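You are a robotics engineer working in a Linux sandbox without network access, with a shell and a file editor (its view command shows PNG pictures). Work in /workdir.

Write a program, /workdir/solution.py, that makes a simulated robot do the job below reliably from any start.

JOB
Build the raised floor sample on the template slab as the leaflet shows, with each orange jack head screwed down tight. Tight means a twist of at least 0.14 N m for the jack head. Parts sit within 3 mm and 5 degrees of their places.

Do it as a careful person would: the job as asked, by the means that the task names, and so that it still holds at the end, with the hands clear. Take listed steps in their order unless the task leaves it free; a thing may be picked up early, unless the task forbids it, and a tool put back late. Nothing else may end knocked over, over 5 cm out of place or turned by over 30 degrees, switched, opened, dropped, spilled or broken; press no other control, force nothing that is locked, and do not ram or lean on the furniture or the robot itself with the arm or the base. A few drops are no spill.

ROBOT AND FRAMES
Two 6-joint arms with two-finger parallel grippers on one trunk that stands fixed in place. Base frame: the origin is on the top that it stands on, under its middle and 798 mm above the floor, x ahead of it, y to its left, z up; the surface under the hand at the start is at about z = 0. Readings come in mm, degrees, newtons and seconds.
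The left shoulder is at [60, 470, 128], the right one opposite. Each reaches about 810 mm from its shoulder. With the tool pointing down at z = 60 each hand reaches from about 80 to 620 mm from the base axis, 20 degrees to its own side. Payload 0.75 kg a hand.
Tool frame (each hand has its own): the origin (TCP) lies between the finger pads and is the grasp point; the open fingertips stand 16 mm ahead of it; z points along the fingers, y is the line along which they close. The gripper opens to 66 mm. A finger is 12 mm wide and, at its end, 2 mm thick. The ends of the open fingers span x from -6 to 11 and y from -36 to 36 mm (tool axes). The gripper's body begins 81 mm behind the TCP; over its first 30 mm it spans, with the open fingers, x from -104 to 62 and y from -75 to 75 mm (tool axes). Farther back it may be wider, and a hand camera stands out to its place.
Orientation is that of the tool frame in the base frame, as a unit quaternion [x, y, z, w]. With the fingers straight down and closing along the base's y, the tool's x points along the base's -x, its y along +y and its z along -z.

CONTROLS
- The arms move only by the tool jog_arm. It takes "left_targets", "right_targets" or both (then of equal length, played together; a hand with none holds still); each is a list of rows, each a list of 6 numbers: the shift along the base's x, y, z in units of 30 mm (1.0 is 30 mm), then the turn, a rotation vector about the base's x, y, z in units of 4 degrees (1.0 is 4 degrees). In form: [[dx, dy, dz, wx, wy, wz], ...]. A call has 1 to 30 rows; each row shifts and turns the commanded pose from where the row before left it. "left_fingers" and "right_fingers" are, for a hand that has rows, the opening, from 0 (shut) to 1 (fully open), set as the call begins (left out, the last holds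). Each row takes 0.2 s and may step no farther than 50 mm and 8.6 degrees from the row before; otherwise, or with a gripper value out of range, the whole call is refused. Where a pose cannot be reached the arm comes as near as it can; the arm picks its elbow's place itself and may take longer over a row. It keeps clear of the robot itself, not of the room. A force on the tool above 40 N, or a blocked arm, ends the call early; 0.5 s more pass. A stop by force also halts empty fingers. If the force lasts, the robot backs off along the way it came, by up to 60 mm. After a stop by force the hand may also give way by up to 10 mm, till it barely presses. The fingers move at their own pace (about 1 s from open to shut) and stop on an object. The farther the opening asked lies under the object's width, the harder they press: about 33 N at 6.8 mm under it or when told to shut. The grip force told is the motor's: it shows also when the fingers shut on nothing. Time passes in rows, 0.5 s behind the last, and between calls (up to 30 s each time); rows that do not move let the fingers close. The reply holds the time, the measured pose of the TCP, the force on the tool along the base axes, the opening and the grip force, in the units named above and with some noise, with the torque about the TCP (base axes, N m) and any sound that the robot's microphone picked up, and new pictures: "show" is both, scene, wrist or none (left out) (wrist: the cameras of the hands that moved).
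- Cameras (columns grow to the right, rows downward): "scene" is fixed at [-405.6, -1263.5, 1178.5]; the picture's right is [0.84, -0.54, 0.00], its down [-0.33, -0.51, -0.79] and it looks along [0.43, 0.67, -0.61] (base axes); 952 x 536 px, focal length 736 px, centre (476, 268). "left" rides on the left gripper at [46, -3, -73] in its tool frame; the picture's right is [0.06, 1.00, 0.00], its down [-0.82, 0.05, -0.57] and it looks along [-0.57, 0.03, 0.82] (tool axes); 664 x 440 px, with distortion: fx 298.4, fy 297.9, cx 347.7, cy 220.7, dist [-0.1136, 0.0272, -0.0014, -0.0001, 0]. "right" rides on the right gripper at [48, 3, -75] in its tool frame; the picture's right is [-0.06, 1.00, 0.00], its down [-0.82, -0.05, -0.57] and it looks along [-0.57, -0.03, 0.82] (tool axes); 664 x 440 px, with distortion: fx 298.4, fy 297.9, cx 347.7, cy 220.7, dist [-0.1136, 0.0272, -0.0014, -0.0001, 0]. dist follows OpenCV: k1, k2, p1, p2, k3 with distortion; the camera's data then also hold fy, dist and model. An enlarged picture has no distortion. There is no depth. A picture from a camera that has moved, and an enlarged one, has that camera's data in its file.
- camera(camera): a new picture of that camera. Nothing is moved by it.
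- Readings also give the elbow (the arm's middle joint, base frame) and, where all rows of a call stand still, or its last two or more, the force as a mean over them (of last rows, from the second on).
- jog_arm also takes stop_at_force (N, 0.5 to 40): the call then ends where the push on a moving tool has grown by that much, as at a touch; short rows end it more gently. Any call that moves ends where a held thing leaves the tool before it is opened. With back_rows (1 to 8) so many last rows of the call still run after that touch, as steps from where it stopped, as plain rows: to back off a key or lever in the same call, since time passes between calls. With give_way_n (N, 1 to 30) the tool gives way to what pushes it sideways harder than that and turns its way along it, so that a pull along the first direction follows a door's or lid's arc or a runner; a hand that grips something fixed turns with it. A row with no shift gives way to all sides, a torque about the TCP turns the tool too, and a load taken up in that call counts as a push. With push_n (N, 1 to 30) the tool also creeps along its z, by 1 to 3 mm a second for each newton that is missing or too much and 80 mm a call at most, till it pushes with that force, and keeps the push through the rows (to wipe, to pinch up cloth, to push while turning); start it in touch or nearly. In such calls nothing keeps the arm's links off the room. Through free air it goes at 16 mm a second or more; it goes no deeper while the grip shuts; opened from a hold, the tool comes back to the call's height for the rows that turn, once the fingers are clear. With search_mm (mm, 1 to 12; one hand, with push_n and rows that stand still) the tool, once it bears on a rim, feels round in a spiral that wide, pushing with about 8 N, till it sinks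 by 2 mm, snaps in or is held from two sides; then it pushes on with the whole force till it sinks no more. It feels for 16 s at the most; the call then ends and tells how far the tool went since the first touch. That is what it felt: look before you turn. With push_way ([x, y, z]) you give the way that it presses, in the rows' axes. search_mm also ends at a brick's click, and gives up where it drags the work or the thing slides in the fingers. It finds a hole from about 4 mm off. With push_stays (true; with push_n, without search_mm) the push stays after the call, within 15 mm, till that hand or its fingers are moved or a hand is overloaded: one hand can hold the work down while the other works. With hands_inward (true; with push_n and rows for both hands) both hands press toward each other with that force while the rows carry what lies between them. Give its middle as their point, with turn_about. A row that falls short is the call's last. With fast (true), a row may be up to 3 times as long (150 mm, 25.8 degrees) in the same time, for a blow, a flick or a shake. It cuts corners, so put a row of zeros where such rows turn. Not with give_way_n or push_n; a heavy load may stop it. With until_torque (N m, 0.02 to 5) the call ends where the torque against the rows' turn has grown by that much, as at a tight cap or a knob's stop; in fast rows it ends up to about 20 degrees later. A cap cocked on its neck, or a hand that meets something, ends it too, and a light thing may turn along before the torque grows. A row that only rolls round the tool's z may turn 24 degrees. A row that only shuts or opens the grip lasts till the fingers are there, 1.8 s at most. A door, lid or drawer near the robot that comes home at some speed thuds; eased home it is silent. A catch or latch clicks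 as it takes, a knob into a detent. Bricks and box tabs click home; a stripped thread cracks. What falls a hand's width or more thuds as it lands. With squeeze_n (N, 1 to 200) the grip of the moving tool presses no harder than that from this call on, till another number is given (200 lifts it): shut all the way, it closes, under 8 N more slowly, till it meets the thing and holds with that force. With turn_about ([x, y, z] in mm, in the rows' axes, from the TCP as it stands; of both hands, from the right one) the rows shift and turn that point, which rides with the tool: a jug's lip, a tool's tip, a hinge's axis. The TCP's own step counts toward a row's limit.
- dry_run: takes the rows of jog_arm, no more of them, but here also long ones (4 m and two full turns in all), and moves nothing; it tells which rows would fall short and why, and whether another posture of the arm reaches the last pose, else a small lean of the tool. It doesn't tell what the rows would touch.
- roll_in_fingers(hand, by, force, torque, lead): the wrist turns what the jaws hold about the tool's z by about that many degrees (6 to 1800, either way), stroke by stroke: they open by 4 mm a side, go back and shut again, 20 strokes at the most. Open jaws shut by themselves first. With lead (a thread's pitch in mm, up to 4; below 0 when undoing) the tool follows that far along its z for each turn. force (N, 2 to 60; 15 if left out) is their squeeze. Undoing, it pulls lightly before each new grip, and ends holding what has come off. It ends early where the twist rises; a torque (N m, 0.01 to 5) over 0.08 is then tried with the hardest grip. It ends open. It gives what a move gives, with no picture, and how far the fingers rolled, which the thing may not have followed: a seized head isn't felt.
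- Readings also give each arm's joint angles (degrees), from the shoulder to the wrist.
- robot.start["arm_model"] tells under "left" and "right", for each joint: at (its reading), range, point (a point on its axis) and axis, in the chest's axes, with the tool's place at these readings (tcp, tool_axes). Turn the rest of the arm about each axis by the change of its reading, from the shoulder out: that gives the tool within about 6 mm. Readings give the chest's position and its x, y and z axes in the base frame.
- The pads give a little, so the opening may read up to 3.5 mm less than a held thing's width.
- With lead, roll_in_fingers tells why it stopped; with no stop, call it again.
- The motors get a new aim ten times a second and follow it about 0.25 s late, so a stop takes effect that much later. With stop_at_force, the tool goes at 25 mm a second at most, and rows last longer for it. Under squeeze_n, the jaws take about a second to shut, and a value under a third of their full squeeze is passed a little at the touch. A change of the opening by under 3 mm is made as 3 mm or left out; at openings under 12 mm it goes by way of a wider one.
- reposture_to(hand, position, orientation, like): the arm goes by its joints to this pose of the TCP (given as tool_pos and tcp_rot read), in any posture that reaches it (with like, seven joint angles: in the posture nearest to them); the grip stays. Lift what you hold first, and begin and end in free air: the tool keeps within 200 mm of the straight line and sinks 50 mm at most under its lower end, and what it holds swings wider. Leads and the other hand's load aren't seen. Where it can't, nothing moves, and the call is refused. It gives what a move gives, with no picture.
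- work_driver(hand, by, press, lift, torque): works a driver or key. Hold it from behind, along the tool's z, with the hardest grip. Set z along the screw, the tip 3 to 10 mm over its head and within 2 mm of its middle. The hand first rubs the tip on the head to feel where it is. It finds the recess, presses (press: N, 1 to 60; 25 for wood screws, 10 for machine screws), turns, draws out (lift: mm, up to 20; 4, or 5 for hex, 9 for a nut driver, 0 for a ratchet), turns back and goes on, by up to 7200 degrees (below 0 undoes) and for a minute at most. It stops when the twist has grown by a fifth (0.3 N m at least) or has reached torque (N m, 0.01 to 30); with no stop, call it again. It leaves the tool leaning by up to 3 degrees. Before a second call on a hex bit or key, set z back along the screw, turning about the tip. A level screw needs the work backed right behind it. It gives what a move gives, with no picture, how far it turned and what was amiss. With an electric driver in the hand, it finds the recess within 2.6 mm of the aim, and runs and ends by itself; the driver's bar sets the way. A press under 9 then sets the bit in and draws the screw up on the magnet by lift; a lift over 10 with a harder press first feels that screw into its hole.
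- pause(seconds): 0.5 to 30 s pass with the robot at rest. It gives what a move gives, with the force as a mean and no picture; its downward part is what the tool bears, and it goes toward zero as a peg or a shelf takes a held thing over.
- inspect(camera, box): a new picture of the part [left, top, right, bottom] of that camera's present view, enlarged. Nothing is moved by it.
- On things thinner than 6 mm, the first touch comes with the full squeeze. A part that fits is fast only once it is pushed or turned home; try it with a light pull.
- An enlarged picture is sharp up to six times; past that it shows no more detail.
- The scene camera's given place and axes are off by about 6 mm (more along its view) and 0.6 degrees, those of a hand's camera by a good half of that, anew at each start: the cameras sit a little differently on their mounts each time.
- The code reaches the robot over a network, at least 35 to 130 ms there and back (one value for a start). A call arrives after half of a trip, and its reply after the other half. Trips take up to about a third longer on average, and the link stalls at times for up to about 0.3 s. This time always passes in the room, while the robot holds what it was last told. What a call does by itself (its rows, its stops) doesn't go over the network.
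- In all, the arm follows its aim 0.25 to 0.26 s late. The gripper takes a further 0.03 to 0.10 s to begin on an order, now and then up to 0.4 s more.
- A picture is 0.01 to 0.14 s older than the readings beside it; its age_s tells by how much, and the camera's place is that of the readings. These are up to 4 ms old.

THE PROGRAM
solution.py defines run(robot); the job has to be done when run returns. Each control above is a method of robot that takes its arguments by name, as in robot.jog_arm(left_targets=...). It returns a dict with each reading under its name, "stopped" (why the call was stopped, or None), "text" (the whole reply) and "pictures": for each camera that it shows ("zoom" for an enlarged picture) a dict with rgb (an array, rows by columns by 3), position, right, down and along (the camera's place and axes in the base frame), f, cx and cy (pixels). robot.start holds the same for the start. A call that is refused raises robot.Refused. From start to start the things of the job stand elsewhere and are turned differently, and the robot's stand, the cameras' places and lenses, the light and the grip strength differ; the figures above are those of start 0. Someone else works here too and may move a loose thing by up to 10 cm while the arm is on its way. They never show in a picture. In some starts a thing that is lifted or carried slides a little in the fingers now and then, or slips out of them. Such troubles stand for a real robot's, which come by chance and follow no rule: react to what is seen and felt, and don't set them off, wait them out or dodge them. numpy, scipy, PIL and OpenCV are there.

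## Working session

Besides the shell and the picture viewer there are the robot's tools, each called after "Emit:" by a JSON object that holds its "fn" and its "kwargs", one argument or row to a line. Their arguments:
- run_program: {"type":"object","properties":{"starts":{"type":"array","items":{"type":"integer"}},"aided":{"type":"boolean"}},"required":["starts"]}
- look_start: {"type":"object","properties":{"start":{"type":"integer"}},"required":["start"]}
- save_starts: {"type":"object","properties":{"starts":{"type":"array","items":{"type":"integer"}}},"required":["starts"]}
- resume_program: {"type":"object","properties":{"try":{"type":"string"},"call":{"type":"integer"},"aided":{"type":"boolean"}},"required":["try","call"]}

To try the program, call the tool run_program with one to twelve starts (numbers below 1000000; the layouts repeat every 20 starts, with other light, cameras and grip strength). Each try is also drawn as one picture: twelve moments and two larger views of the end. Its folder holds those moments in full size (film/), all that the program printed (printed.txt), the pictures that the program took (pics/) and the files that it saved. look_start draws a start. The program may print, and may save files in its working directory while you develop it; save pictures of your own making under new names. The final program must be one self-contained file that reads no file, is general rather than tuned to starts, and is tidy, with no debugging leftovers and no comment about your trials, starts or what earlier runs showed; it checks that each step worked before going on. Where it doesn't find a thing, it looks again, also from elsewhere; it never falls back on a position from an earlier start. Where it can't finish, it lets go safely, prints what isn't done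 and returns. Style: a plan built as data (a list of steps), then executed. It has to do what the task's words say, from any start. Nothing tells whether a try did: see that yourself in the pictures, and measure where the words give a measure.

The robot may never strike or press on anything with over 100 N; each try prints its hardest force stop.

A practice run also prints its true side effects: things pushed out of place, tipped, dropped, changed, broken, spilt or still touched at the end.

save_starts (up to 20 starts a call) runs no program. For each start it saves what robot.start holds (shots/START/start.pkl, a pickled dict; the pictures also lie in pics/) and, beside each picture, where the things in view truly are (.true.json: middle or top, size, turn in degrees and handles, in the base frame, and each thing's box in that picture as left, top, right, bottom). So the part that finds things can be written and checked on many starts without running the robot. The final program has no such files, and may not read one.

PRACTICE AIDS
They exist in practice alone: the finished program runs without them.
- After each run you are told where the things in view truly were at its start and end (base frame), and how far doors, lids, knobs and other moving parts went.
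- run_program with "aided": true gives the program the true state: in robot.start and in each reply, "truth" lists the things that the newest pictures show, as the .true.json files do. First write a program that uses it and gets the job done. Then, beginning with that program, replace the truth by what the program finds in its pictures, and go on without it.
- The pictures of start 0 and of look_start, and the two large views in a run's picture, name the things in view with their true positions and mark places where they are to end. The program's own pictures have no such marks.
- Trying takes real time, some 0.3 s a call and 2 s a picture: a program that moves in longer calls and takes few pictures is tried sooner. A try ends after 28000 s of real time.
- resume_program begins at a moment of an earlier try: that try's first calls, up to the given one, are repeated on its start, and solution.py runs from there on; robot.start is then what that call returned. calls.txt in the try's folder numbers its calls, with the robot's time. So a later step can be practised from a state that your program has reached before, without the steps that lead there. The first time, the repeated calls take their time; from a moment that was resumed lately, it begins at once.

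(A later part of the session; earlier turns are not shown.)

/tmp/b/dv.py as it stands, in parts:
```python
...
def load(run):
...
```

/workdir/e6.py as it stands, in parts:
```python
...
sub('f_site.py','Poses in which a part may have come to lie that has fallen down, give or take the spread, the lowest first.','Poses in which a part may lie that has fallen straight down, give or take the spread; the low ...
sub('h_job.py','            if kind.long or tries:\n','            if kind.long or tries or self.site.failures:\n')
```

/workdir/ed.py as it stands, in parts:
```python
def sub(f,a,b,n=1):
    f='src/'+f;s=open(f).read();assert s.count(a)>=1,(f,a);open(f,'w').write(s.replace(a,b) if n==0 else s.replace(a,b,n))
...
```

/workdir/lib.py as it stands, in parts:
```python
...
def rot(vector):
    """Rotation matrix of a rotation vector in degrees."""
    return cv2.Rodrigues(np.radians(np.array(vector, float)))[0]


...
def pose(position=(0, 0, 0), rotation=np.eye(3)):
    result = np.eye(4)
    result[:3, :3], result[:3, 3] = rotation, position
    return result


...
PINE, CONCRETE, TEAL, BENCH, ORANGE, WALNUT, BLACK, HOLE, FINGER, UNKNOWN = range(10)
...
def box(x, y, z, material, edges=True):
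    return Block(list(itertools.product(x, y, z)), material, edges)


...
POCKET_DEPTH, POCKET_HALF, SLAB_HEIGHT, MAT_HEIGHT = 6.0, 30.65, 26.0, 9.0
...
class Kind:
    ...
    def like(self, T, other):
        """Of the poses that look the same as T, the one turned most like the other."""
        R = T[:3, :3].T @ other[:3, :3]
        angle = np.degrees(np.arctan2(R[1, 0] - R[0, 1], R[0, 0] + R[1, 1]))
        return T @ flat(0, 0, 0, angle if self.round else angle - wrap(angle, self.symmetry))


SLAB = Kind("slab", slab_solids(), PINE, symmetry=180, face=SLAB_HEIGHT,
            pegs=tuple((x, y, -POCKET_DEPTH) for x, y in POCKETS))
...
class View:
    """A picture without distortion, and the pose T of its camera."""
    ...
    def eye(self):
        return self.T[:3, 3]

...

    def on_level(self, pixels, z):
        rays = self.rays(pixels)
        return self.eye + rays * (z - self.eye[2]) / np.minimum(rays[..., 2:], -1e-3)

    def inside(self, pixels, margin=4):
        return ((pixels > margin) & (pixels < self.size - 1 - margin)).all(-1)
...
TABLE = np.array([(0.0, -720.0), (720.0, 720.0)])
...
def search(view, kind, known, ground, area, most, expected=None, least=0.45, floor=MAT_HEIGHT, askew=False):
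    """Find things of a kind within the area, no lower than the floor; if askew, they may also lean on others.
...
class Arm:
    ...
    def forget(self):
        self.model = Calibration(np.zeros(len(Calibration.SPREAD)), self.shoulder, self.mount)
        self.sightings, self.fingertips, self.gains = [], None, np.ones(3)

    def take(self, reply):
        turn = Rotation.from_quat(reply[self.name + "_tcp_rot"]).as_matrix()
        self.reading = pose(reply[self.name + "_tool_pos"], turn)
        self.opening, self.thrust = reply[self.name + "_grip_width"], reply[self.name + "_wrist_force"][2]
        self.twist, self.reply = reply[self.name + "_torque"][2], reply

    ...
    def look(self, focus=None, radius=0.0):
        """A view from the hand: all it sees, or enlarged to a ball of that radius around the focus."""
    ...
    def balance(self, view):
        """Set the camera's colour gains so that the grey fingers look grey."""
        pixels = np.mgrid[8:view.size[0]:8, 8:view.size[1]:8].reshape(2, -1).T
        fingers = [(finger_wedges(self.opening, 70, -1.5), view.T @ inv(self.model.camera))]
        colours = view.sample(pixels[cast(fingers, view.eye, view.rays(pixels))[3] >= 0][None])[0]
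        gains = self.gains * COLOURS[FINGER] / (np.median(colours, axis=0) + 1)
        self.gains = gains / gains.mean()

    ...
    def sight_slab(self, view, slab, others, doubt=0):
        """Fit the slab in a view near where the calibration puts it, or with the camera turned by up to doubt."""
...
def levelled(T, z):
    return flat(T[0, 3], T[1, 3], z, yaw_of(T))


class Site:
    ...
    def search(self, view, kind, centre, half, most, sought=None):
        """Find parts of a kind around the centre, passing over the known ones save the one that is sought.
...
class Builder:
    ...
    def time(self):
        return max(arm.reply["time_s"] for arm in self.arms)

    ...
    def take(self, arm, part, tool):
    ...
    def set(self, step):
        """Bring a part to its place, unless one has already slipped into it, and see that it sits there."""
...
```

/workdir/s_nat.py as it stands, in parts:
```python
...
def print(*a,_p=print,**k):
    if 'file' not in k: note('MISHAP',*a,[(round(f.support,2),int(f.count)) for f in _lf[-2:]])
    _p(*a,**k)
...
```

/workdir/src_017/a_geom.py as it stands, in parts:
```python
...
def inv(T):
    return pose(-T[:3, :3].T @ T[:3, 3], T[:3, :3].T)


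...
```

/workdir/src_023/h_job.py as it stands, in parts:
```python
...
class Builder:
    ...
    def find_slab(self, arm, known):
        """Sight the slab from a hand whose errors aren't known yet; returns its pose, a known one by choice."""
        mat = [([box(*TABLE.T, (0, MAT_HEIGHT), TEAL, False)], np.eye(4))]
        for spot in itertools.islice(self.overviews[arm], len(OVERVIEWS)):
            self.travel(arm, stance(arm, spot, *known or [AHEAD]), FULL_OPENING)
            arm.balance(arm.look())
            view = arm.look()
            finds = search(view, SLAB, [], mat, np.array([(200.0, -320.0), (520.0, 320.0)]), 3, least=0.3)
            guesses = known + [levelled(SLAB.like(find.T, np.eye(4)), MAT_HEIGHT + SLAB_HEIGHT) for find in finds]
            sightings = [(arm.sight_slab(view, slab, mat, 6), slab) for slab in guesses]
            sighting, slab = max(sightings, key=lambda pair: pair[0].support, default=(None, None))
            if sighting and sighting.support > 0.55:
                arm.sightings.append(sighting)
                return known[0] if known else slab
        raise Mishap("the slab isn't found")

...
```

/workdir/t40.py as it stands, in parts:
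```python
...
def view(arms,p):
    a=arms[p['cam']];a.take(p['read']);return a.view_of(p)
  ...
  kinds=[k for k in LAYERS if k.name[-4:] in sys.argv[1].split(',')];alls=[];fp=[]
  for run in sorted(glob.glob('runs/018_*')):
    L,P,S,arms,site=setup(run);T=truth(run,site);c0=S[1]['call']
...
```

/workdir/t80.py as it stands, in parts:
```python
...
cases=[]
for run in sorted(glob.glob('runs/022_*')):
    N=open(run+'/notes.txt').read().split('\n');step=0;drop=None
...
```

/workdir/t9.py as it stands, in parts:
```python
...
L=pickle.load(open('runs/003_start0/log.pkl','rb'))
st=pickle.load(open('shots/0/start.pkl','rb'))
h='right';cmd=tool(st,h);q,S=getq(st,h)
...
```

View /workdir/v_a.png

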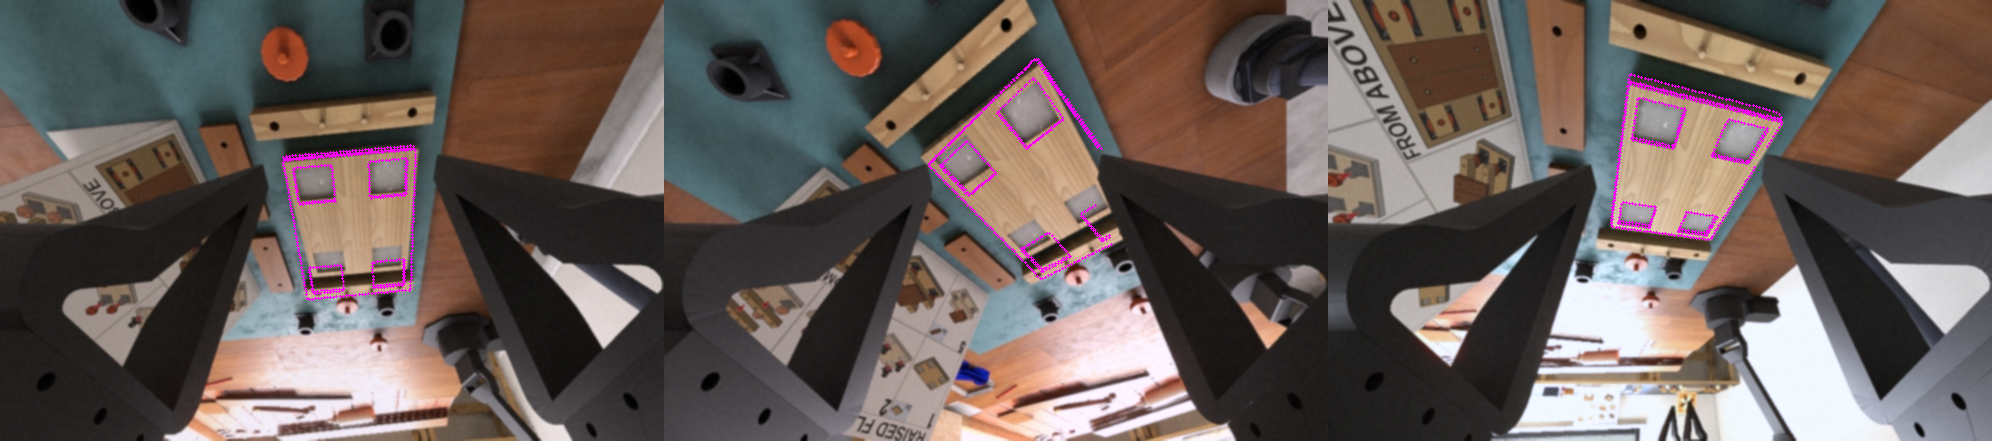

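```bash
cd /workdir && ls shots | tr '\n' ' '; ls -d runs/01[7-9]_* runs/02* | sed 's/.*start//' | sort -n | uniq | tr '\n' ' '; nproc
```

```text
0 1 10 100 102 103 105 107 11 110 111 112 113 114 117 118 12 13 14 141 15 16 17 18 19 2 3 4 5 6 60 63 67 7 71 73 75 76 79 8 86 9 60 61 62 63 64 65 66 67 68 69 70 71 72 73 74 75 76 77 78 79 86 92 97 98 100 102 103 105 107 110 111 112 113 114 117 118 121 124 126 127 128 129 130 132 133 135 136 139 140 141 143 144 146 148 151 152 153 154 157 158 2
```

```bash
cd /workdir && cat > t91.py <<'EOF'
import sys,glob;from t40 import *
class Replay:
    class Refused(Exception): pass
    def __init__(s,run):
        s.L,s.P=dv.load(run);s.i=0;s.start=pickle.load(open('shots/0/start.pkl','rb'))
    def inspect(s,**k):
        p=s.P[s.i];s.i+=1;return dict(pictures={'zoom':p})
mat = [([box(*TABLE.T, (0, MAT_HEIGHT), TEAL, False)], np.eye(4))]
def one(run,i0=0):
    r=Replay(run);b=Builder(r);arm=b.arms[0];r.i=i0
    arm.take(r.P[i0]['read']);arm.mount=inv(arm.reading)@View(r.P[i0]).T;arm.forget()
    arm.balance(arm.look());view=arm.look();camera=view.T
    out=[];t=time.time()
    for pitch in (0,-5,5):
        view.T=camera@pose(rotation=rot((pitch,0,0)))
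        finds = search(view, SLAB, [], mat, np.array([(200.0, -320.0), (520.0, 320.0)]), 3, least=0.3)
        res=[]
        for find in finds:
            slab=levelled(SLAB.like(find.T, np.eye(4)), MAT_HEIGHT + SLAB_HEIGHT)
            s=arm.sight_slab(view, slab, mat, 6)
            res.append('%.2f/%.2f y%d'%(find.score,s.support,slab[1,3]))
        out.append(' '.join(res))
    print(run[-12:],i0,' | '.join(out),'%.0fs'%(time.time()-t),flush=True)
if sys.argv[1]=='a':
    for i in (0,14,28): one('runs/023_start141',i)
    runs=sorted(glob.glob('runs/023_*'))+['runs/017_start72','runs/017_start69','runs/019_start107']
else: runs=sorted(glob.glob('runs/018_*')+glob.glob('runs/022_*'))[:15]
for run in runs:
    try: one(run)
    except Exception as e: print(run,repr(e))
EOF
export OMP_NUM_THREADS=1; (timeout 400 python3 t91.py a > o_a.txt 2>&1 &) ; timeout 400 python3 t91.py b > o_b.txt 2>&1; sleep 20; cat o_a.txt o_b.txt
```

```text
023_start141 0 0.55/0.59 y-132 | 0.75/0.72 y-25 | 0.55/0.65 y-98 10s
023_start141 14 0.62/0.83 y-69 | 0.78/0.84 y-28 | 0.52/0.69 y-80 9s
023_start141 28 0.55/0.71 y-63 | 0.70/0.71 y-28 | 0.55/0.57 y-96 0.26/0.18 y313 12s
023_start140 0 0.73/0.76 y-18 | 0.53/0.76 y21 | 0.53/0.40 y-130 8s
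023_start141 0 0.55/0.59 y-132 | 0.75/0.72 y-25 | 0.55/0.65 y-98 9s
023_start143 0 0.73/0.74 y-44 | 0.75/0.74 y-10 | 0.64/0.66 y-76 10s
023_start144 0 0.76/0.73 y-34 | 0.75/0.72 y-1 | 0.61/0.72 y-54 9s
023_start146 0 0.65/0.62 y-22 | 0.56/0.56 y-42 | 0.61/0.64 y-53 9s
023_start148 0 0.58/0.69 y-88 | 0.47/0.45 y107 | 0.55/0.49 y-121 0.28/0.36 y216 10s
023_start151 0 0.69/0.72 y-6 | 0.51/0.54 y52 0.42/0.21 y289 | 0.70/0.72 y-38 10s
023_start152 0 0.77/0.75 y-93 | 0.77/0.75 y-61 | 0.54/0.75 y-92 10s
023_start153 0 0.77/0.76 y-121 | 0.77/0.76 y-90 | 0.57/0.76 y-106 0.55/0.42 y-229 11s
023_start154 0 0.71/0.68 y-28 | 0.46/0.67 y14 | 0.55/0.46 y-135 0.31/0.14 y358 9s
023_start157 0 0.69/0.84 y-162 | 0.83/0.84 y-117 | 0.59/0.69 y-183 0.32/0.39 y57 11s
023_start158 0 0.73/0.73 y-13 | 0.40/0.45 y111 0.39/0.30 y234 | 0.59/0.73 y3 0.55/0.49 y-120 11s
/017_start72 0 0.74/0.69 y-86 | 0.72/0.69 y-54 | 0.53/0.69 y-86 8s
/017_start69 0 0.74/0.72 y-29 | 0.56/0.72 y6 | 0.62/0.72 y-61 0.35/0.19 y364 9s
/018_start60 0 0.54/0.75 y-96 | 0.39/0.42 y102 | 0.72/0.75 y-56 10s
/018_start63 0 0.72/0.72 y-48 | 0.72/0.72 y-15 | 0.64/0.66 y-80 9s
/018_start67 0 0.57/0.73 y29 | 0.74/0.73 y42 | 0.63/0.63 y-27 10s
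/018_start71 0 0.51/0.72 y1 | 0.51/0.52 y55 0.35/0.34 y216 | 0.72/0.72 y-37 10s
/018_start73 0 0.80/0.78 y-118 | 0.79/0.78 y-87 | 0.59/0.78 y-98 0.55/0.43 y-226 11s
/018_start75 0 0.79/0.80 y-10 | 0.47/0.49 y121 0.42/0.32 y248 | 0.78/0.80 y-43 11s
/018_start76 0 0.75/0.74 y-25 | 0.71/0.74 y6 | 0.53/0.74 y-27 9s
/018_start79 0 0.75/0.74 y-19 | 0.57/0.73 y15 | 0.60/0.73 y-7 8s
/018_start86 0 0.61/0.60 y-26 | 0.53/0.60 y-43 | 0.60/0.60 y-9 10s
/018_start92 0 0.77/0.77 y-91 | 0.77/0.77 y-59 | 0.53/0.43 y-198 0.29/0.11 y338 12s
/018_start97 0 0.70/0.83 y-160 0.36/0.25 y154 0.19/0.31 y278 | 0.83/0.83 y-117 0.33/0.14 y222 | 0.57/0.69 y-182 0.34/0.30 y53 16s
/018_start98 0 0.75/0.73 y-20 | 0.40/0.26 y229 0.39/0.46 y103 | 0.74/0.73 y-54 9s
022_start121 0 0.64/0.72 y-53 | 0.72/0.72 y-22 | 0.55/0.58 y-94 8s
022_start124 0 0.75/0.75 y-28 | 0.76/0.75 y4 | 0.62/0.75 y-56 8s
022_start126 0 0.59/0.63 y-28 | 0.53/0.54 y-49 | 0.58/0.60 y-17 8s
```

```bash
cd /workdir && cp -r src src_024pre && python3 - <<'EOF'
from ed import *
sub('h_job.py','''            view = arm.look()
            finds = search(view, SLAB, [], mat, np.array([(200.0, -320.0), (520.0, 320.0)]), 3, least=0.3)
            guesses = known + [levelled(SLAB.like(find.T, np.eye(4)), MAT_HEIGHT + SLAB_HEIGHT) for find in finds]
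''','''            view, finds = arm.look(), []
            for pitch in (0, -5, 5):
                view.T = arm.tool @ arm.model.camera @ pose(rotation=rot((pitch, 0, 0)))
                finds += search(view, SLAB, [], mat, np.array([(200.0, -320.0), (520.0, 320.0)]), 3, least=0.3)
            guesses = known + [levelled(SLAB.like(find.T, np.eye(4)), MAT_HEIGHT + SLAB_HEIGHT)
                               for find in sorted(finds, key=lambda find: -find.score)[:3]]
''')
EOF
tail -c 200 src/d_fit.py | cat -A | tail -4; head -3 src/d_search.py | cat -A; ./build.sh; export OMP_NUM_THREADS=1; (timeout 300 python3 t73.py 019_start110 019_start111 019_start112 > o_a.txt 2>&1 &); timeout 300 python3 t73.py 018_start86 018_start60 018_start71 > o_b.txt 2>&1; sleep 10; cat o_a.txt o_b.txt
```

```text
r, pivot, 1.3)[1] for edges, _ in found])$
    weight = np.concatenate([edges.worth for edges, _ in found])$
    return Fit(M, float(trust @ weight / weight.sum()), float(trust @ weight), information)$
$
$
$
# ---------------------------------------------------------------- finding things in a picture$
110 r [0.9 1.2 0.8 1.2 2.1 2.  1.1] min sup 0.62 [ 0.4  0.  -7.   1.8 -2.7  0.7 -0.5 -0.3  0.1 -4.7 -4.7] old [ 0.6  0.  -6.9  1.6 -2.7] 39s
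110 l [0.8 0.7 1.4 1.3 0.5 0.5 0.9] min sup 0.67 [ 0.1 -0.8 -4.2 -0.2 -1.9 -1.  -0.1  0.2  0.3 -1.   7.2] old [ 0.2 -0.8 -4.2 -0.3 -1.9] 39s
111 r [0.7 1.3 0.7 1.2 2.1 0.7 1.5] min sup 0.63 [ 0.2  0.2 -4.8  0.5  3.3  0.3 -0.3 -0.2  4.1  2.7 -0.9] old [ 0.3  0.2 -4.7  0.4  3.3] 42s
111 l [0.3 0.7 1.4 1.2 0.4 0.7 0.9] min sup 0.64 [ 0.  -0.4 -0.4 -0.9  1.  -0.5  0.2  0.1  4.6  0.4 -1.9] old [ 0.1 -0.3 -0.4 -1.   1. ] 42s
112 r [0.9 2.5 1.  1.2 1.  1.2 1.4] min sup 0.62 [-0.2 -0.   0.4 -1.7  0.8 -0.7  0.1  0.2  3.2 -0.3  0.4] old [ 0.1 -0.3  0.5 -1.7  0.8] 43s
112 l [0.8 1.3 1.6 1.1 0.8 0.8 1.2] min sup 0.65 [ 0.  -0.6 -1.3 -0.8 -1.6 -0.4 -0.2  0.3 -1.8  0.3  3. ] old [-0.  -0.4 -1.3 -1.  -1.6] 43s
t86 r [0.4 1.  1.1 1.3 0.5 0.8 1.3] min sup 0.60 [ 0.2 -0.5 -0.7  0.   0.2 -1.8 -0.2 -0.1 -4.   1.4 -0.3] old [ 0.3 -0.4 -0.7 -0.1  0.2] 40s
t86 l [0.8 0.5 1.7 1.6 1.  0.5 1.3] min sup 0.64 [-0.2 -0.  -0.5  1.4 -8.6 -0.4 -0.1  0.3 -2.2  1.8 -0.1] old [-0.2  0.  -0.5  1.4 -8.6] 40s
t60 r [1.3 1.1 0.9 1.6 1.8 1.  1. ] min sup 0.60 [-0.3 -0.  -2.5 -0.3  5.  -0.9  0.   0.4  1.8 -2.7  2.4] old [-0.2  0.  -2.5 -0.4  5. ] 41s
t60 l [0.9 1.2 1.6 1.7 0.4 0.6 0.7] min sup 0.62 [-0.   0.2 -0.5  0.3  2.7  0.1  0.1 -0.1  1.5  6.3  4.4] old [ 0.   0.2 -0.5  0.2  2.7] 41s
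t71 r [0.7 0.6 0.9 1.4 1.3 0.7 1.1] min sup 0.61 [ 0.1 -0.4 -4.5  0.8  3.5 -1.6 -0.6 -0.1  0.4 -1.7  5.3] old [ 0.3 -0.4 -4.5  0.7  3.5] 44s
t71 l [0.9 0.9 1.8 1.3 0.7 1.1 1.7] min sup 0.66 [ 0.3 -0.5 -0.4 -0.8  1.5 -0.1  0.1 -0.   1.5  1.3 -3.3] old [ 0.4 -0.4 -0.4 -1.   1.5] 44s
```

```bash
cd /workdir && python3 - <<'EOF'
p='src/d_fit.py';s=open(p).read();open(p,'w').write(s.rstrip('\n')+'\n')
EOF
./build.sh; python3 - <<'EOF'
import re,ast
s=open('/workdir/lib.py').read()
print('triple blanks',len(re.findall(r'\n\n\n\n',s)),'long',sum(len(l)>120 for l in s.split('\n')))
t=ast.parse(s)
names=set()
for n in ast.walk(t):
    if isinstance(n,(ast.FunctionDef,ast.ClassDef)): names.add(n.name)
for n in t.body:
    if isinstance(n,ast.Assign):
        for m in ast.walk(n):
            if isinstance(m,ast.Name) and isinstance(m.ctx,ast.Store): names.add(m.id)
for n in ast.walk(t):
    if isinstance(n,ast.Attribute) and isinstance(n.ctx,ast.Store): names.add(n.attr)
    if isinstance(n,ast.AnnAssign): names.add(n.target.id)
print([n for n in sorted(names) if len(re.findall(r'\b'+n+r'\b',s))<2])
EOF
python3 -m pyflakes lib.py 2>&1 | head; grep -n "open(\|pickle\|truth\|import os" lib.py; cp lib.py solution.py; rm -rf src_024; cp -r src src_024; cp lib.py final_024.py; md5sum solution.py
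```

```text
triple blanks 0 long 0
['__call__', '__post_init__', '__str__', 'on_level', 'run']
python3.13: No module named pyflakes
21ddaf943d111b2decfcd4d6b589fa5e  solution.py
```

```bash
cd /workdir && python3 - <<'EOF'
from ed import *
sub('d_fit.py','''    def on_level(self, pixels, z):
        rays = self.rays(pixels)
        return self.eye + rays * (z - self.eye[2]) / np.minimum(rays[..., 2:], -1e-3)

''','')
EOF
./build.sh; python3 - <<'EOF'
import ast
s=open('/workdir/lib.py').read();t=ast.parse(s)
# unused arguments / locals
for f in ast.walk(t):
    if isinstance(f,ast.FunctionDef):
        loads={n.id for n in ast.walk(f) if isinstance(n,ast.Name) and isinstance(n.ctx,ast.Load)}
        stores={n.id for n in ast.walk(f) if isinstance(n,ast.Name) and isinstance(n.ctx,ast.Store)}|{a.arg for a in f.args.args}
        u=[n for n in stores-loads if not n.startswith('_') and n!='self']
        if u: print(f.name,u)
EOF
cp lib.py solution.py; rm -rf src_024; cp -r src src_024; cp lib.py final_024.py; python3 -c "import solution; print(len(solution.PLAN))"; md5sum solution.py
```

```text
18
420147bcece46309461303184da4dc9b  solution.py
```

Emit:
{"fn": "run_program", "kwargs": {
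  "starts": [160,161,162,163,165,166,167,169,172,173,175,179]
}}

```text
start 160: the program ran to its end; ended at 1170 s after 749 calls; force stops 0; side effects: none; picture: runs/025_start160/film.png
truly, at the start (base frame, mm): jack foot middle [501.0, 271.0, 29.0], turned -16.0 degrees; jack foot middle [371.0, -293.0, 29.0], turned 107.0 degrees; jack foot middle [328.0, 334.0, 29.0], turned 144.0 degrees; jack foot middle [309.0, -379.0, 29.0], turned 102.0 degrees; pine batten middle [350.0, -225.0, 31.0], turned 0.0 degrees; drilled floorboard middle [530.0, -140.0, 17.0], turned 0.0 degrees; pine batten middle [306.0, 175.0, 31.0], turned 168.0 degrees; drilled floorboard middle [530.0, 80.0, 17.0], turned 0.0 degrees; jack head middle [425.0, 424.0, 26.0], turned 64.0 degrees; jack head middle [459.0, -486.0, 25.0], turned 178.0 degrees; jack head middle [310.0, 476.0, 26.0], turned 69.0 degrees; jack head middle [493.0, -314.0, 35.0], turned 106.0 degrees; template slab middle [345.0, -30.0, 22.0], turned -90.0 degrees; teal work board middle [495.0, -30.0, 5.0], turned -90.0 degrees; leaflet middle [684.0, -30.0, 142.0], turned -90.0 degrees
truly, at the end (base frame, mm): jack foot middle [403.0, 65.0, 49.0], turned -90.0 degrees; jack foot middle [403.0, -125.0, 49.0], turned 180.0 degrees; jack foot middle [284.0, 66.0, 49.0], turned -180.0 degrees; jack foot middle [283.0, -124.0, 49.0], turned 180.0 degrees; pine batten middle [404.0, -29.0, 106.0], turned 90.0 degrees; drilled floorboard middle [343.0, -57.0, 121.0], turned -90.0 degrees; pine batten middle [284.0, -28.0, 106.0], turned -90.0 degrees; drilled floorboard middle [343.0, 0.0, 121.0], turned 89.0 degrees; jack head middle [403.0, 65.0, 75.0], turned -57.0 degrees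; jack head middle [283.0, -124.0, 75.0], turned -42.0 degrees; jack head middle [284.0, 66.0, 75.0], turned 128.0 degrees; jack head middle [403.0, -125.0, 75.0], turned -135.0 degrees

start 161: the program ran to its end; ended at 1452 s after 998 calls; force stops 0; side effects: none; picture: runs/025_start161/film.png
truly, at the start (base frame, mm): jack foot middle [501.0, 315.0, 29.0], turned -93.0 degrees; jack foot middle [545.0, -363.0, 29.0], turned -123.0 degrees; jack foot middle [285.0, 255.0, 29.0], turned -90.0 degrees; jack foot middle [285.0, -315.0, 29.0], turned -90.0 degrees; pine batten middle [350.0, -225.0, 31.0], turned 0.0 degrees; drilled floorboard middle [530.0, -140.0, 17.0], turned 0.0 degrees; pine batten middle [350.0, 165.0, 31.0], turned 0.0 degrees; drilled floorboard middle [530.0, 80.0, 17.0], turned 0.0 degrees; jack head middle [305.0, 460.0, 26.0], turned -20.0 degrees; jack head middle [411.0, -306.0, 35.0], turned -23.0 degrees; jack head middle [382.0, 226.0, 35.0], turned 81.0 degrees; jack head middle [280.0, -440.0, 35.0], turned 126.0 degrees; template slab middle [345.0, -30.0, 22.0], turned -90.0 degrees; teal work board middle [495.0, -30.0, 5.0], turned -90.0 degrees; leaflet middle [684.0, -30.0, 142.0], turned -90.0 degrees
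truly, at the end (base frame, mm): jack foot middle [285.0, 66.0, 49.0], turned -180.0 degrees; jack foot middle [405.0, -124.0, 49.0], turned 0.0 degrees; jack foot middle [405.0, 66.0, 49.0], turned -90.0 degrees; jack foot middle [284.0, -124.0, 49.0], turned 0.0 degrees; pine batten middle [405.0, -28.0, 106.0], turned -90.0 degrees; drilled floorboard middle [344.0, -57.0, 121.0], turned -90.0 degrees; pine batten middle [284.0, -28.0, 106.0], turned -90.0 degrees; drilled floorboard middle [345.0, 1.0, 121.0], turned 90.0 degrees; jack head middle [285.0, 66.0, 75.0], turned 41.0 degrees; jack head middle [284.0, -124.0, 75.0], turned 100.0 degrees; jack head middle [405.0, 66.0, 75.0], turned 23.0 degrees
the right arm stopped: stopped in row 6 (right hand): the held thing left the tool; the commanded pose is now the measured one
the jack head doesn't sit in its place
the jack head doesn't go into its seat

start 162: the program ran to its end; ended at 1128 s after 750 calls; force stops 0; side effects: none; picture: runs/025_start162/film.png
truly, at the start (base frame, mm): jack foot middle [377.0, 240.0, 29.0], turned -52.0 degrees; jack foot middle [395.0, -367.0, 29.0], turned -179.0 degrees; jack foot middle [386.0, 331.0, 29.0], turned 101.0 degrees; jack foot middle [524.0, -315.0, 29.0], turned 152.0 degrees; pine batten middle [350.0, -225.0, 31.0], turned 0.0 degrees; drilled floorboard middle [530.0, -140.0, 17.0], turned 0.0 degrees; pine batten middle [350.0, 165.0, 31.0], turned 0.0 degrees; drilled floorboard middle [527.0, 165.0, 17.0], turned 7.0 degrees; jack head middle [513.0, 338.0, 35.0], turned -93.0 degrees; jack head middle [489.0, -457.0, 35.0], turned -89.0 degrees; jack head middle [282.0, 371.0, 35.0], turned 136.0 degrees;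 jack head middle [316.0, -371.0, 35.0], turned 169.0 degrees; template slab middle [345.0, -30.0, 22.0], turned -90.0 degrees; teal work board middle [495.0, -30.0, 5.0], turned -90.0 degrees; leaflet middle [684.0, -30.0, 142.0], turned -90.0 degrees
truly, at the end (base frame, mm): jack foot middle [285.0, 66.0, 49.0], turned 180.0 degrees; jack foot middle [284.0, -124.0, 49.0], turned -90.0 degrees; jack foot middle [405.0, 66.0, 49.0], turned 0.0 degrees; pine batten middle [404.0, -28.0, 106.0], turned 90.0 degrees; drilled floorboard middle [345.0, -57.0, 121.0], turned -90.0 degrees; pine batten middle [285.0, -28.0, 106.0], turned -90.0 degrees; drilled floorboard middle [345.0, 1.0, 121.0], turned 90.0 degrees; jack head middle [285.0, 66.0, 75.0], turned 177.0 degrees; jack head middle [284.0, -124.0, 75.0], turned -30.0 degrees; jack head middle [405.0, 66.0, 75.0], turned 136.0 degrees

start 163: the program ran to its end; ended at 1199 s after 811 calls; force stops 0; side effects: none; picture: runs/025_start163/film.png
truly, at the start (base frame, mm): jack foot middle [504.0, 260.0, 29.0], turned 16.0 degrees; jack foot middle [459.0, -313.0, 29.0], turned 7.0 degrees; jack foot middle [470.0, 348.0, 29.0], turned 163.0 degrees; jack foot middle [329.0, -336.0, 29.0], turned -14.0 degrees; pine batten middle [303.0, -224.0, 31.0], turned 171.0 degrees; drilled floorboard middle [530.0, -140.0, 17.0], turned 0.0 degrees; pine batten middle [350.0, 165.0, 31.0], turned 0.0 degrees; drilled floorboard middle [530.0, 80.0, 17.0], turned 0.0 degrees; jack head middle [368.0, 279.0, 35.0], turned 111.0 degrees; jack head middle [290.0, -493.0, 25.0], turned -162.0 degrees; jack head middle [346.0, 362.0, 35.0], turned -9.0 degrees; jack head middle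 [495.0, -406.0, 35.0], turned -147.0 degrees; template slab middle [345.0, -30.0, 22.0], turned -90.0 degrees; teal work board middle [495.0, -30.0, 5.0], turned -90.0 degrees; leaflet middle [684.0, -30.0, 142.0], turned -90.0 degrees; spirit level middle [680.0, -565.0, 26.0], turned 0.0 degrees
truly, at the end (base frame, mm): jack foot middle [284.0, 66.0, 49.0], turned -90.0 degrees; jack foot middle [404.0, -124.0, 49.0], turned 90.0 degrees; jack foot middle [404.0, 66.0, 49.0], turned 90.0 degrees; jack foot middle [284.0, -124.0, 49.0], turned 90.0 degrees; pine batten middle [404.0, -28.0, 106.0], turned -90.0 degrees; drilled floorboard middle [344.0, -57.0, 121.0], turned -90.0 degrees; pine batten middle [284.0, -28.0, 106.0], turned -90.0 degrees; drilled floorboard middle [343.0, 1.0, 121.0], turned 90.0 degrees; jack head middle [284.0, 66.0, 75.0], turned 142.0 degrees; jack head middle [284.0, -124.0, 75.0], turned 4.0 degrees; jack head middle [404.0, 66.0, 75.0], turned -39.0 degrees

start 165: the program ran to its end; ended at 1135 s after 790 calls; force stops 0; side effects: none; picture: runs/025_start165/film.png
truly, at the start (base frame, mm): jack foot middle [379.0, 471.0, 20.0], turned -108.0 degrees; jack foot middle [445.0, -454.0, 29.0], turned -102.0 degrees; jack foot middle [537.0, 260.0, 29.0], turned 108.0 degrees; jack foot middle [305.0, -429.0, 29.0], turned -97.0 degrees; pine batten middle [302.0, -230.0, 31.0], turned 7.0 degrees; drilled floorboard middle [530.0, -140.0, 17.0], turned 0.0 degrees; pine batten middle [350.0, 165.0, 31.0], turned 0.0 degrees; drilled floorboard middle [530.0, 80.0, 17.0], turned 0.0 degrees; jack head middle [405.0, 278.0, 35.0], turned -107.0 degrees; jack head middle [288.0, -327.0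, 35.0], turned 63.0 degrees; jack head middle [519.0, 346.0, 35.0], turned -12.0 degrees; jack head middle [553.0, -320.0, 35.0], turned -142.0 degrees; template slab middle [345.0, -30.0, 22.0], turned -90.0 degrees; teal work board middle [495.0, -30.0, 5.0], turned -90.0 degrees; leaflet middle [684.0, -30.0, 142.0], turned -90.0 degrees
truly, at the end (base frame, mm): jack foot middle [285.0, 66.0, 49.0], turned 180.0 degrees; jack foot middle [404.0, -124.0, 49.0], turned 0.0 degrees; jack foot middle [404.0, 66.0, 49.0], turned 0.0 degrees; jack foot middle [284.0, -124.0, 49.0], turned 0.0 degrees; pine batten middle [404.0, -28.0, 106.0], turned 90.0 degrees; drilled floorboard middle [344.0, -57.0, 121.0], turned -90.0 degrees; pine batten middle [285.0, -28.0, 106.0], turned -90.0 degrees; drilled floorboard middle [344.0, 1.0, 121.0], turned 90.0 degrees; jack head middle [285.0, 66.0, 75.0], turned -111.0 degrees; jack head middle [404.0, -124.0, 75.0], turned 151.0 degrees; jack head middle [404.0, 66.0, 75.0], turned -105.0 degrees; jack head middle [284.0, -124.0, 75.0], turned -55.0 degrees

start 166: the program ran to its end; ended at 1169 s after 753 calls; force stops 0; side effects: none; picture: runs/025_start166/film.png
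truly, at the start (base frame, mm): jack foot middle [307.0, 284.0, 29.0], turned 12.0 degrees; jack foot middle [405.0, -343.0, 29.0], turned -117.0 degrees; jack foot middle [317.0, 390.0, 29.0], turned 89.0 degrees; jack foot middle [515.0, -361.0, 29.0], turned 35.0 degrees; pine batten middle [286.0, -204.0, 31.0], turned -179.0 degrees; drilled floorboard middle [530.0, -140.0, 17.0], turned 0.0 degrees; pine batten middle [350.0, 165.0, 31.0], turned 0.0 degrees; drilled floorboard middle [530.0, 80.0, 17.0], turned 0.0 degrees; jack head middle [494.0, 359.0, 35.0], turned -5.0 degrees; jack head middle [272.0, -305.0, 35.0], turned -160.0 degrees; jack head middle [527.0, 234.0, 35.0], turned 66.0 degrees; jack head middle [306.0, -423.0, 35.0], turned 76.0 degrees; template slab middle [345.0, -30.0, 22.0], turned -90.0 degrees; teal work board middle [495.0, -30.0, 5.0], turned -90.0 degrees; leaflet middle [684.0, -30.0, 142.0], turned -90.0 degrees
truly, at the end (base frame, mm): jack foot middle [405.0, 66.0, 49.0], turned -90.0 degrees; jack foot middle [285.0, -124.0, 49.0], turned 0.0 degrees; jack foot middle [285.0, 66.0, 49.0], turned 90.0 degrees; jack foot middle [404.0, -124.0, 49.0], turned 180.0 degrees; pine batten middle [404.0, -29.0, 106.0], turned -90.0 degrees; drilled floorboard middle [344.0, -59.0, 121.0], turned -90.0 degrees; pine batten middle [285.0, -29.0, 106.0], turned -90.0 degrees; drilled floorboard middle [344.0, 0.0, 121.0], turned 90.0 degrees; jack head middle [405.0, 66.0, 75.0], turned -95.0 degrees; jack head middle [285.0, -124.0, 75.0], turned -161.0 degrees; jack head middle [285.0, 66.0, 75.0], turned 35.0 degrees; jack head middle [404.0, -124.0, 75.0], turned 76.0 degrees

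start 167: the program ran to its end; ended at 1098 s after 730 calls; force stops 0; side effects: none; picture: runs/025_start167/film.png
truly, at the start (base frame, mm): jack foot middle [512.0, 427.0, 29.0], turned 123.0 degrees; jack foot middle [523.0, -278.0, 29.0], turned -99.0 degrees; jack foot middle [298.0, 321.0, 29.0], turned 149.0 degrees; jack foot middle [281.0, -255.0, 29.0], turned 25.0 degrees; pine batten middle [350.0, -175.0, 31.0], turned 0.0 degrees; drilled floorboard middle [530.0, -90.0, 17.0], turned 0.0 degrees; pine batten middle [350.0, 215.0, 31.0], turned 0.0 degrees; drilled floorboard middle [530.0, 130.0, 17.0], turned 0.0 degrees; jack head middle [312.0, 423.0, 35.0], turned 37.0 degrees; jack head middle [417.0, -258.0, 35.0], turned -177.0 degrees; jack head middle [496.0, 305.0, 35.0], turned -145.0 degrees; jack head middle [328.0, -403.0, 35.0], turned 123.0 degrees; template slab middle [345.0, 20.0, 22.0], turned -90.0 degrees; teal work board middle [495.0, 20.0, 5.0], turned -90.0 degrees; leaflet middle [684.0, 20.0, 142.0], turned -90.0 degrees
truly, at the end (base frame, mm): jack foot middle [285.0, 116.0, 49.0], turned 90.0 degrees; jack foot middle [405.0, -75.0, 49.0], turned -1.0 degrees; jack foot middle [405.0, 115.0, 49.0], turned 89.0 degrees; jack foot middle [285.0, -74.0, 49.0], turned 90.0 degrees; pine batten middle [285.0, 21.0, 106.0], turned 90.0 degrees; drilled floorboard middle [346.0, -8.0, 121.0], turned -90.0 degrees; pine batten middle [405.0, 21.0, 106.0], turned 90.0 degrees; drilled floorboard middle [344.0, 50.0, 121.0], turned 90.0 degrees; jack head middle [285.0, 116.0, 75.0], turned 97.0 degrees; jack head middle [285.0, -74.0, 75.0], turned -177.0 degrees; jack head middle [405.0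, 115.0, 75.0], turned 94.0 degrees; jack head middle [405.0, -75.0, 75.0], turned 123.0 degrees

start 169: the program ran to its end; ended at 1248 s after 847 calls; force stops 0; side effects: none; picture: runs/025_start169/film.png
truly, at the start (base frame, mm): jack foot middle [293.0, 250.0, 29.0], turned -90.0 degrees; jack foot middle [439.0, -444.0, 29.0], turned -168.0 degrees; jack foot middle [503.0, 446.0, 20.0], turned -167.0 degrees; jack foot middle [322.0, -311.0, 29.0], turned 93.0 degrees; pine batten middle [350.0, -225.0, 31.0], turned 0.0 degrees; drilled floorboard middle [530.0, -140.0, 17.0], turned 0.0 degrees; pine batten middle [350.0, 165.0, 31.0], turned 0.0 degrees; drilled floorboard middle [530.0, 80.0, 17.0], turned 0.0 degrees; jack head middle [303.0, 365.0, 35.0], turned 74.0 degrees; jack head middle [529.0, -335.0, 35.0], turned -146.0 degrees; jack head middle [298.0, -447.0, 35.0], turned 83.0 degrees; template slab middle [345.0, -30.0, 22.0], turned -90.0 degrees; teal work board middle [495.0, -30.0, 5.0], turned -90.0 degrees; leaflet middle [684.0, -30.0, 142.0], turned -90.0 degrees
truly, at the end (base frame, mm): jack foot middle [404.0, 66.0, 49.0], turned 90.0 degrees; jack foot middle [404.0, -125.0, 49.0], turned -90.0 degrees; jack foot middle [284.0, 66.0, 49.0], turned 89.0 degrees; jack foot middle [285.0, -124.0, 49.0], turned 179.0 degrees; pine batten middle [405.0, -30.0, 106.0], turned 90.0 degrees; drilled floorboard middle [345.0, -57.0, 121.0], turned -90.0 degrees; pine batten middle [285.0, -28.0, 106.0], turned -90.0 degrees; drilled floorboard middle [345.0, 0.0, 121.0], turned 90.0 degrees; jack head middle [284.0, 66.0, 75.0], turned 134.0 degrees; jack head middle [404.0, -125.0, 75.0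], turned -26.0 degrees; jack head middle [404.0, 66.0, 75.0], turned 129.0 degrees; jack head middle [285.0, -124.0, 75.0], turned -157.0 degrees
the left arm stopped: stopped in row 6 (left hand): the held thing left the tool; the commanded pose is now the measured one
the left arm stopped: stopped in row 7 (left hand): the held thing left the tool; the commanded pose is now the measured one

start 172: the program ran to its end; ended at 1264 s after 849 calls; force stops 0; side effects: none; picture: runs/025_start172/film.png
truly, at the start (base frame, mm): jack foot middle [490.0, 193.0, 29.0], turned 179.0 degrees; jack foot middle [418.0, -406.0, 29.0], turned 31.0 degrees; jack foot middle [530.0, 276.0, 29.0], turned -1.0 degrees; jack foot middle [266.0, -403.0, 29.0], turned -149.0 degrees; pine batten middle [350.0, -275.0, 31.0], turned 0.0 degrees; drilled floorboard middle [530.0, -190.0, 17.0], turned 0.0 degrees; pine batten middle [350.0, 115.0, 31.0], turned 0.0 degrees; drilled floorboard middle [530.0, 30.0, 17.0], turned 0.0 degrees; jack head middle [444.0, 300.0, 35.0], turned -15.0 degrees; jack head middle [523.0, -439.0, 35.0], turned -92.0 degrees; jack head middle [323.0, 323.0, 35.0], turned 64.0 degrees; jack head middle [279.0, -509.0, 35.0], turned 76.0 degrees; template slab middle [345.0, -80.0, 22.0], turned -90.0 degrees; teal work board middle [495.0, -80.0, 5.0], turned -90.0 degrees; leaflet middle [684.0, -80.0, 142.0], turned -90.0 degrees
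truly, at the end (base frame, mm): jack foot middle [285.0, 16.0, 49.0], turned 90.0 degrees; jack foot middle [284.0, -174.0, 49.0], turned 180.0 degrees; jack foot middle [404.0, 16.0, 49.0], turned -90.0 degrees; jack foot middle [404.0, -174.0, 49.0], turned -90.0 degrees; pine batten middle [404.0, -78.0, 106.0], turned 90.0 degrees; drilled floorboard middle [344.0, -107.0, 121.0], turned -90.0 degrees; pine batten middle [285.0, -78.0, 106.0], turned -90.0 degrees; drilled floorboard middle [344.0, -49.0, 121.0], turned 90.0 degrees; jack head middle [404.0, 16.0, 75.0], turned -44.0 degrees; jack head middle [284.0, -174.0, 75.0], turned -2.0 degrees; jack head middle [285.0, 16.0, 75.0], turned 124.0 degrees; jack head middle [404.0, -174.0, 75.0], turned -104.0 degrees

start 173: the program ran to its end; ended at 1146 s after 734 calls; force stops 0; side effects: none; picture: runs/025_start173/film.png
truly, at the start (base frame, mm): jack foot middle [436.0, 359.0, 20.0], turned -169.0 degrees; jack foot middle [415.0, -415.0, 29.0], turned -90.0 degrees; jack foot middle [323.0, 226.0, 29.0], turned -99.0 degrees; jack foot middle [284.0, -466.0, 29.0], turned -126.0 degrees; pine batten middle [350.0, -325.0, 31.0], turned 0.0 degrees; drilled floorboard middle [530.0, -240.0, 17.0], turned 0.0 degrees; pine batten middle [350.0, 65.0, 31.0], turned 0.0 degrees; drilled floorboard middle [530.0, -20.0, 17.0], turned 0.0 degrees; jack head middle [527.0, 223.0, 35.0], turned -156.0 degrees; jack head middle [490.0, -471.0, 35.0], turned 95.0 degrees; jack head middle [293.0, 322.0, 26.0], turned -138.0 degrees; jack head middle [339.0, -558.0, 35.0], turned -137.0 degrees; template slab middle [345.0, -130.0, 22.0], turned -90.0 degrees; teal work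 board middle [495.0, -130.0, 5.0], turned -90.0 degrees; leaflet middle [684.0, -130.0, 142.0], turned -90.0 degrees
truly, at the end (base frame, mm): jack foot middle [285.0, -34.0, 49.0], turned 180.0 degrees; jack foot middle [404.0, -225.0, 49.0], turned 0.0 degrees; jack foot middle [404.0, -35.0, 49.0], turned 180.0 degrees; jack foot middle [284.0, -224.0, 49.0], turned 0.0 degrees; pine batten middle [285.0, -128.0, 106.0], turned 90.0 degrees; drilled floorboard middle [345.0, -158.0, 121.0], turned -90.0 degrees; pine batten middle [404.0, -129.0, 106.0], turned 90.0 degrees; drilled floorboard middle [345.0, -99.0, 121.0], turned -90.0 degrees; jack head middle [404.0, -35.0, 75.0], turned 174.0 degrees; jack head middle [404.0, -225.0, 75.0], turned -170.0 degrees; jack head middle [285.0, -34.0, 75.0], turned -49.0 degrees; jack head middle [284.0, -224.0, 75.0], turned 163.0 degrees; template slab middle [344.0, -130.0, 22.0], turned -90.0 degrees

start 175: the program ran to its end; ended at 1124 s after 768 calls; force stops 0; side effects: none; picture: runs/025_start175/film.png
truly, at the start (base frame, mm): jack foot middle [512.0, 351.0, 29.0], turned 152.0 degrees; jack foot middle [384.0, -309.0, 29.0], turned -109.0 degrees; jack foot middle [315.0, 265.0, 29.0], turned 64.0 degrees; jack foot middle [281.0, -393.0, 29.0], turned 7.0 degrees; pine batten middle [350.0, -225.0, 31.0], turned 0.0 degrees; drilled floorboard middle [522.0, -123.0, 17.0], turned -1.0 degrees; pine batten middle [350.0, 165.0, 31.0], turned 0.0 degrees; drilled floorboard middle [530.0, 80.0, 17.0], turned 0.0 degrees; jack head middle [348.0, 488.0, 26.0], turned 83.0 degrees; jack head middle [367.0, -450.0, 35.0], turned 9.0 degrees; jack head middle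 [423.0, 237.0, 35.0], turned -40.0 degrees; jack head middle [492.0, -432.0, 35.0], turned -138.0 degrees; template slab middle [345.0, -30.0, 22.0], turned -90.0 degrees; teal work board middle [495.0, -30.0, 5.0], turned -90.0 degrees; leaflet middle [684.0, -30.0, 142.0], turned -90.0 degrees
truly, at the end (base frame, mm): jack foot middle [285.0, 66.0, 49.0], turned 90.0 degrees; jack foot middle [284.0, -124.0, 49.0], turned 0.0 degrees; jack foot middle [404.0, 65.0, 49.0], turned -1.0 degrees; jack foot middle [404.0, -124.0, 49.0], turned 90.0 degrees; pine batten middle [404.0, -30.0, 106.0], turned 90.0 degrees; drilled floorboard middle [343.0, -58.0, 121.0], turned -90.0 degrees; pine batten middle [284.0, -29.0, 106.0], turned -90.0 degrees; drilled floorboard middle [343.0, -1.0, 121.0], turned 89.0 degrees; jack head middle [285.0, 66.0, 75.0], turned 112.0 degrees; jack head middle [404.0, -124.0, 75.0], turned 38.0 degrees; jack head middle [404.0, 65.0, 75.0], turned -131.0 degrees; jack head middle [284.0, -124.0, 75.0], turned -109.0 degrees

start 179: the program ran to its end; ended at 1215 s after 804 calls; force stops 0; side effects: none; picture: runs/025_start179/film.png
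truly, at the start (base frame, mm): jack foot middle [294.0, 446.0, 20.0], turned -146.0 degrees; jack foot middle [273.0, -339.0, 29.0], turned -99.0 degrees; jack foot middle [300.0, 344.0, 29.0], turned -59.0 degrees; jack foot middle [523.0, -380.0, 29.0], turned 158.0 degrees; pine batten middle [350.0, -225.0, 31.0], turned 0.0 degrees; drilled floorboard middle [530.0, -140.0, 17.0], turned 0.0 degrees; pine batten middle [350.0, 165.0, 31.0], turned 0.0 degrees; drilled floorboard middle [530.0, 80.0, 17.0], turned 0.0 degrees; jack head middle [503.0, 283.0, 35.0], turned -177.0 degrees; jack head middle [502.0, -292.0, 35.0], turned -166.0 degrees; jack head middle [511.0, 373.0, 35.0], turned -86.0 degrees; jack head middle [297.0, -456.0, 35.0], turned 163.0 degrees; template slab middle [345.0, -30.0, 22.0], turned -90.0 degrees; teal work board middle [495.0, -30.0, 5.0], turned -90.0 degrees; leaflet middle [684.0, -30.0, 142.0], turned -90.0 degrees
truly, at the end (base frame, mm): jack foot middle [404.0, 66.0, 49.0], turned 90.0 degrees; jack foot middle [284.0, -124.0, 49.0], turned -91.0 degrees; jack foot middle [284.0, 66.0, 49.0], turned 180.0 degrees; jack foot middle [404.0, -124.0, 49.0], turned -90.0 degrees; pine batten middle [404.0, -28.0, 106.0], turned 90.0 degrees; drilled floorboard middle [344.0, -57.0, 121.0], turned 90.0 degrees; pine batten middle [285.0, -28.0, 106.0], turned -90.0 degrees; drilled floorboard middle [345.0, 1.0, 121.0], turned 90.0 degrees; jack head middle [404.0, 66.0, 75.0], turned 63.0 degrees; jack head middle [284.0, -124.0, 75.0], turned -137.0 degrees; jack head middle [284.0, 66.0, 75.0], turned -117.0 degrees
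the fingers met something
```

View /workdir/runs/025_start161/film.png

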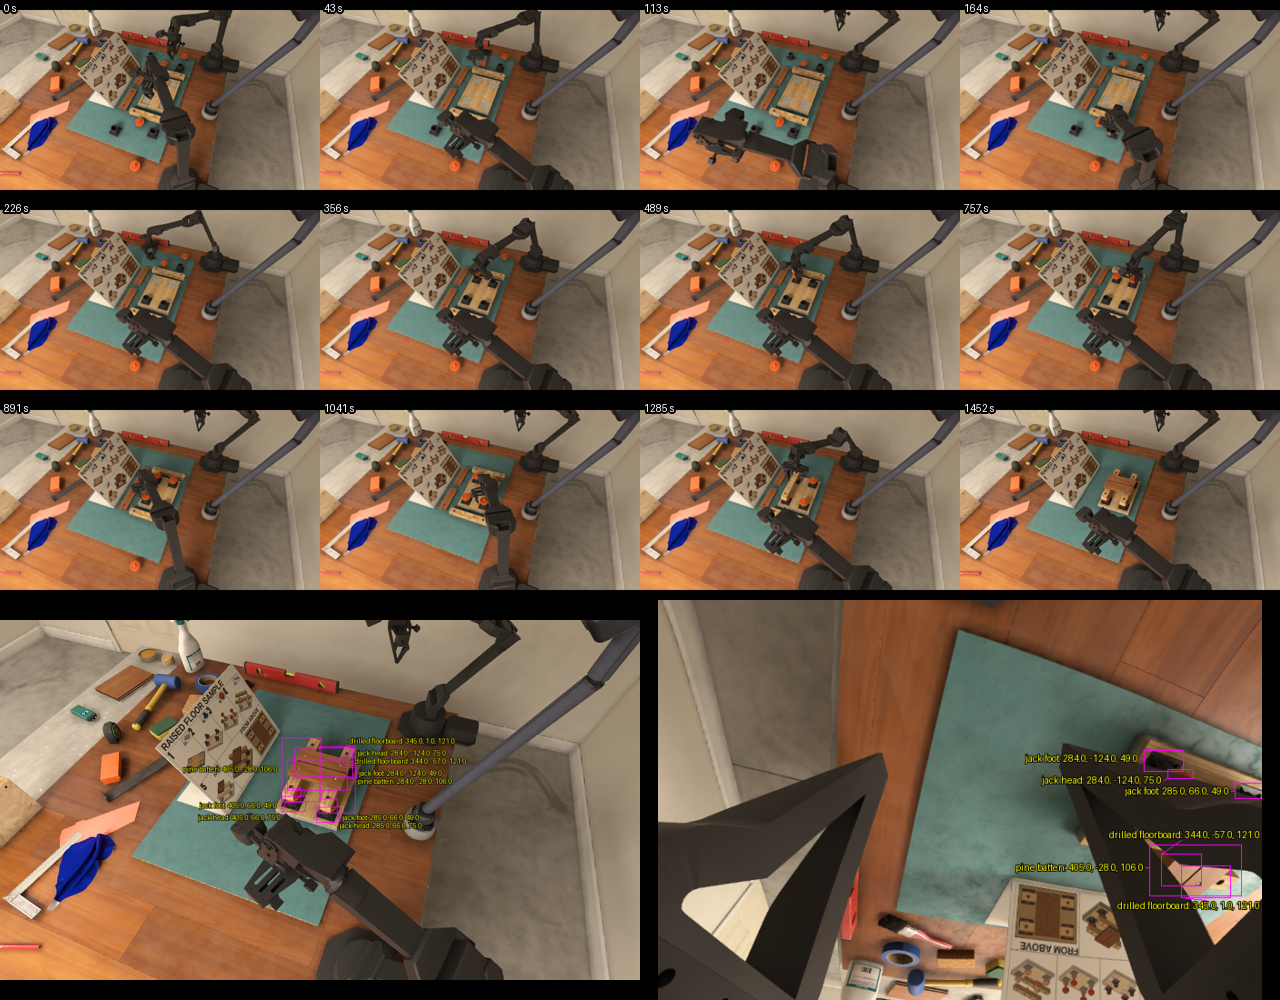

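```bash
cd /workdir; ls runs/025_start162 runs/025_start162/film; for r in runs/025_*; do echo $r $(cat $r/printed.txt | wc -l); done; head -c 600 runs/025_start162/calls.txt
```

```text
runs/025_start162:
calls.txt
film
film.png
pics
printed.txt
solution.py

runs/025_start162/film:
00_0s.png
01_51s.png
02_103s.png
03_151s.png
04_211s.png
05_291s.png
06_359s.png
07_502s.png
08_687s.png
09_847s.png
10_996s.png
11_1128s.png
runs/025_start160 0
runs/025_start161 3
runs/025_start162 0
runs/025_start163 0
runs/025_start165 0
runs/025_start166 0
runs/025_start167 0
runs/025_start169 2
runs/025_start172 0
runs/025_start173 0
runs/025_start175 0
runs/025_start179 1
1 3.0 s jog_arm
2 6.2 s jog_arm
3 6.3 s inspect
4 6.3 s inspect
5 18.3 s jog_arm
6 18.4 s inspect
7 18.5 s inspect
8 23.6 s jog_arm
9 23.7 s inspect
10 23.8 s inspect
11 30.2 s jog_arm
12 30.3 s inspect
13 30.4 s inspect
14 34.9 s jog_arm
15 35.0 s inspect
16 35.1 s inspect
17 37.8 s jog_arm
18 37.9 s inspect
19 38.0 s inspect
20 42.2 s jog_arm
21 42.3 s inspect
22 42.4 s inspect
23 50.7 s jog_arm
24 53.5 s jog_arm
25 53.6 s inspect
26 53.7 s inspect
27 65.6 s jog_arm
28 65.7 s inspect
29 65.8 s inspect
30 70.6 s jog_arm
31 70.7 s inspect
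32 70.8 s inspect
33 77.2 s jog_arm
34 77.2 s inspect
3
```

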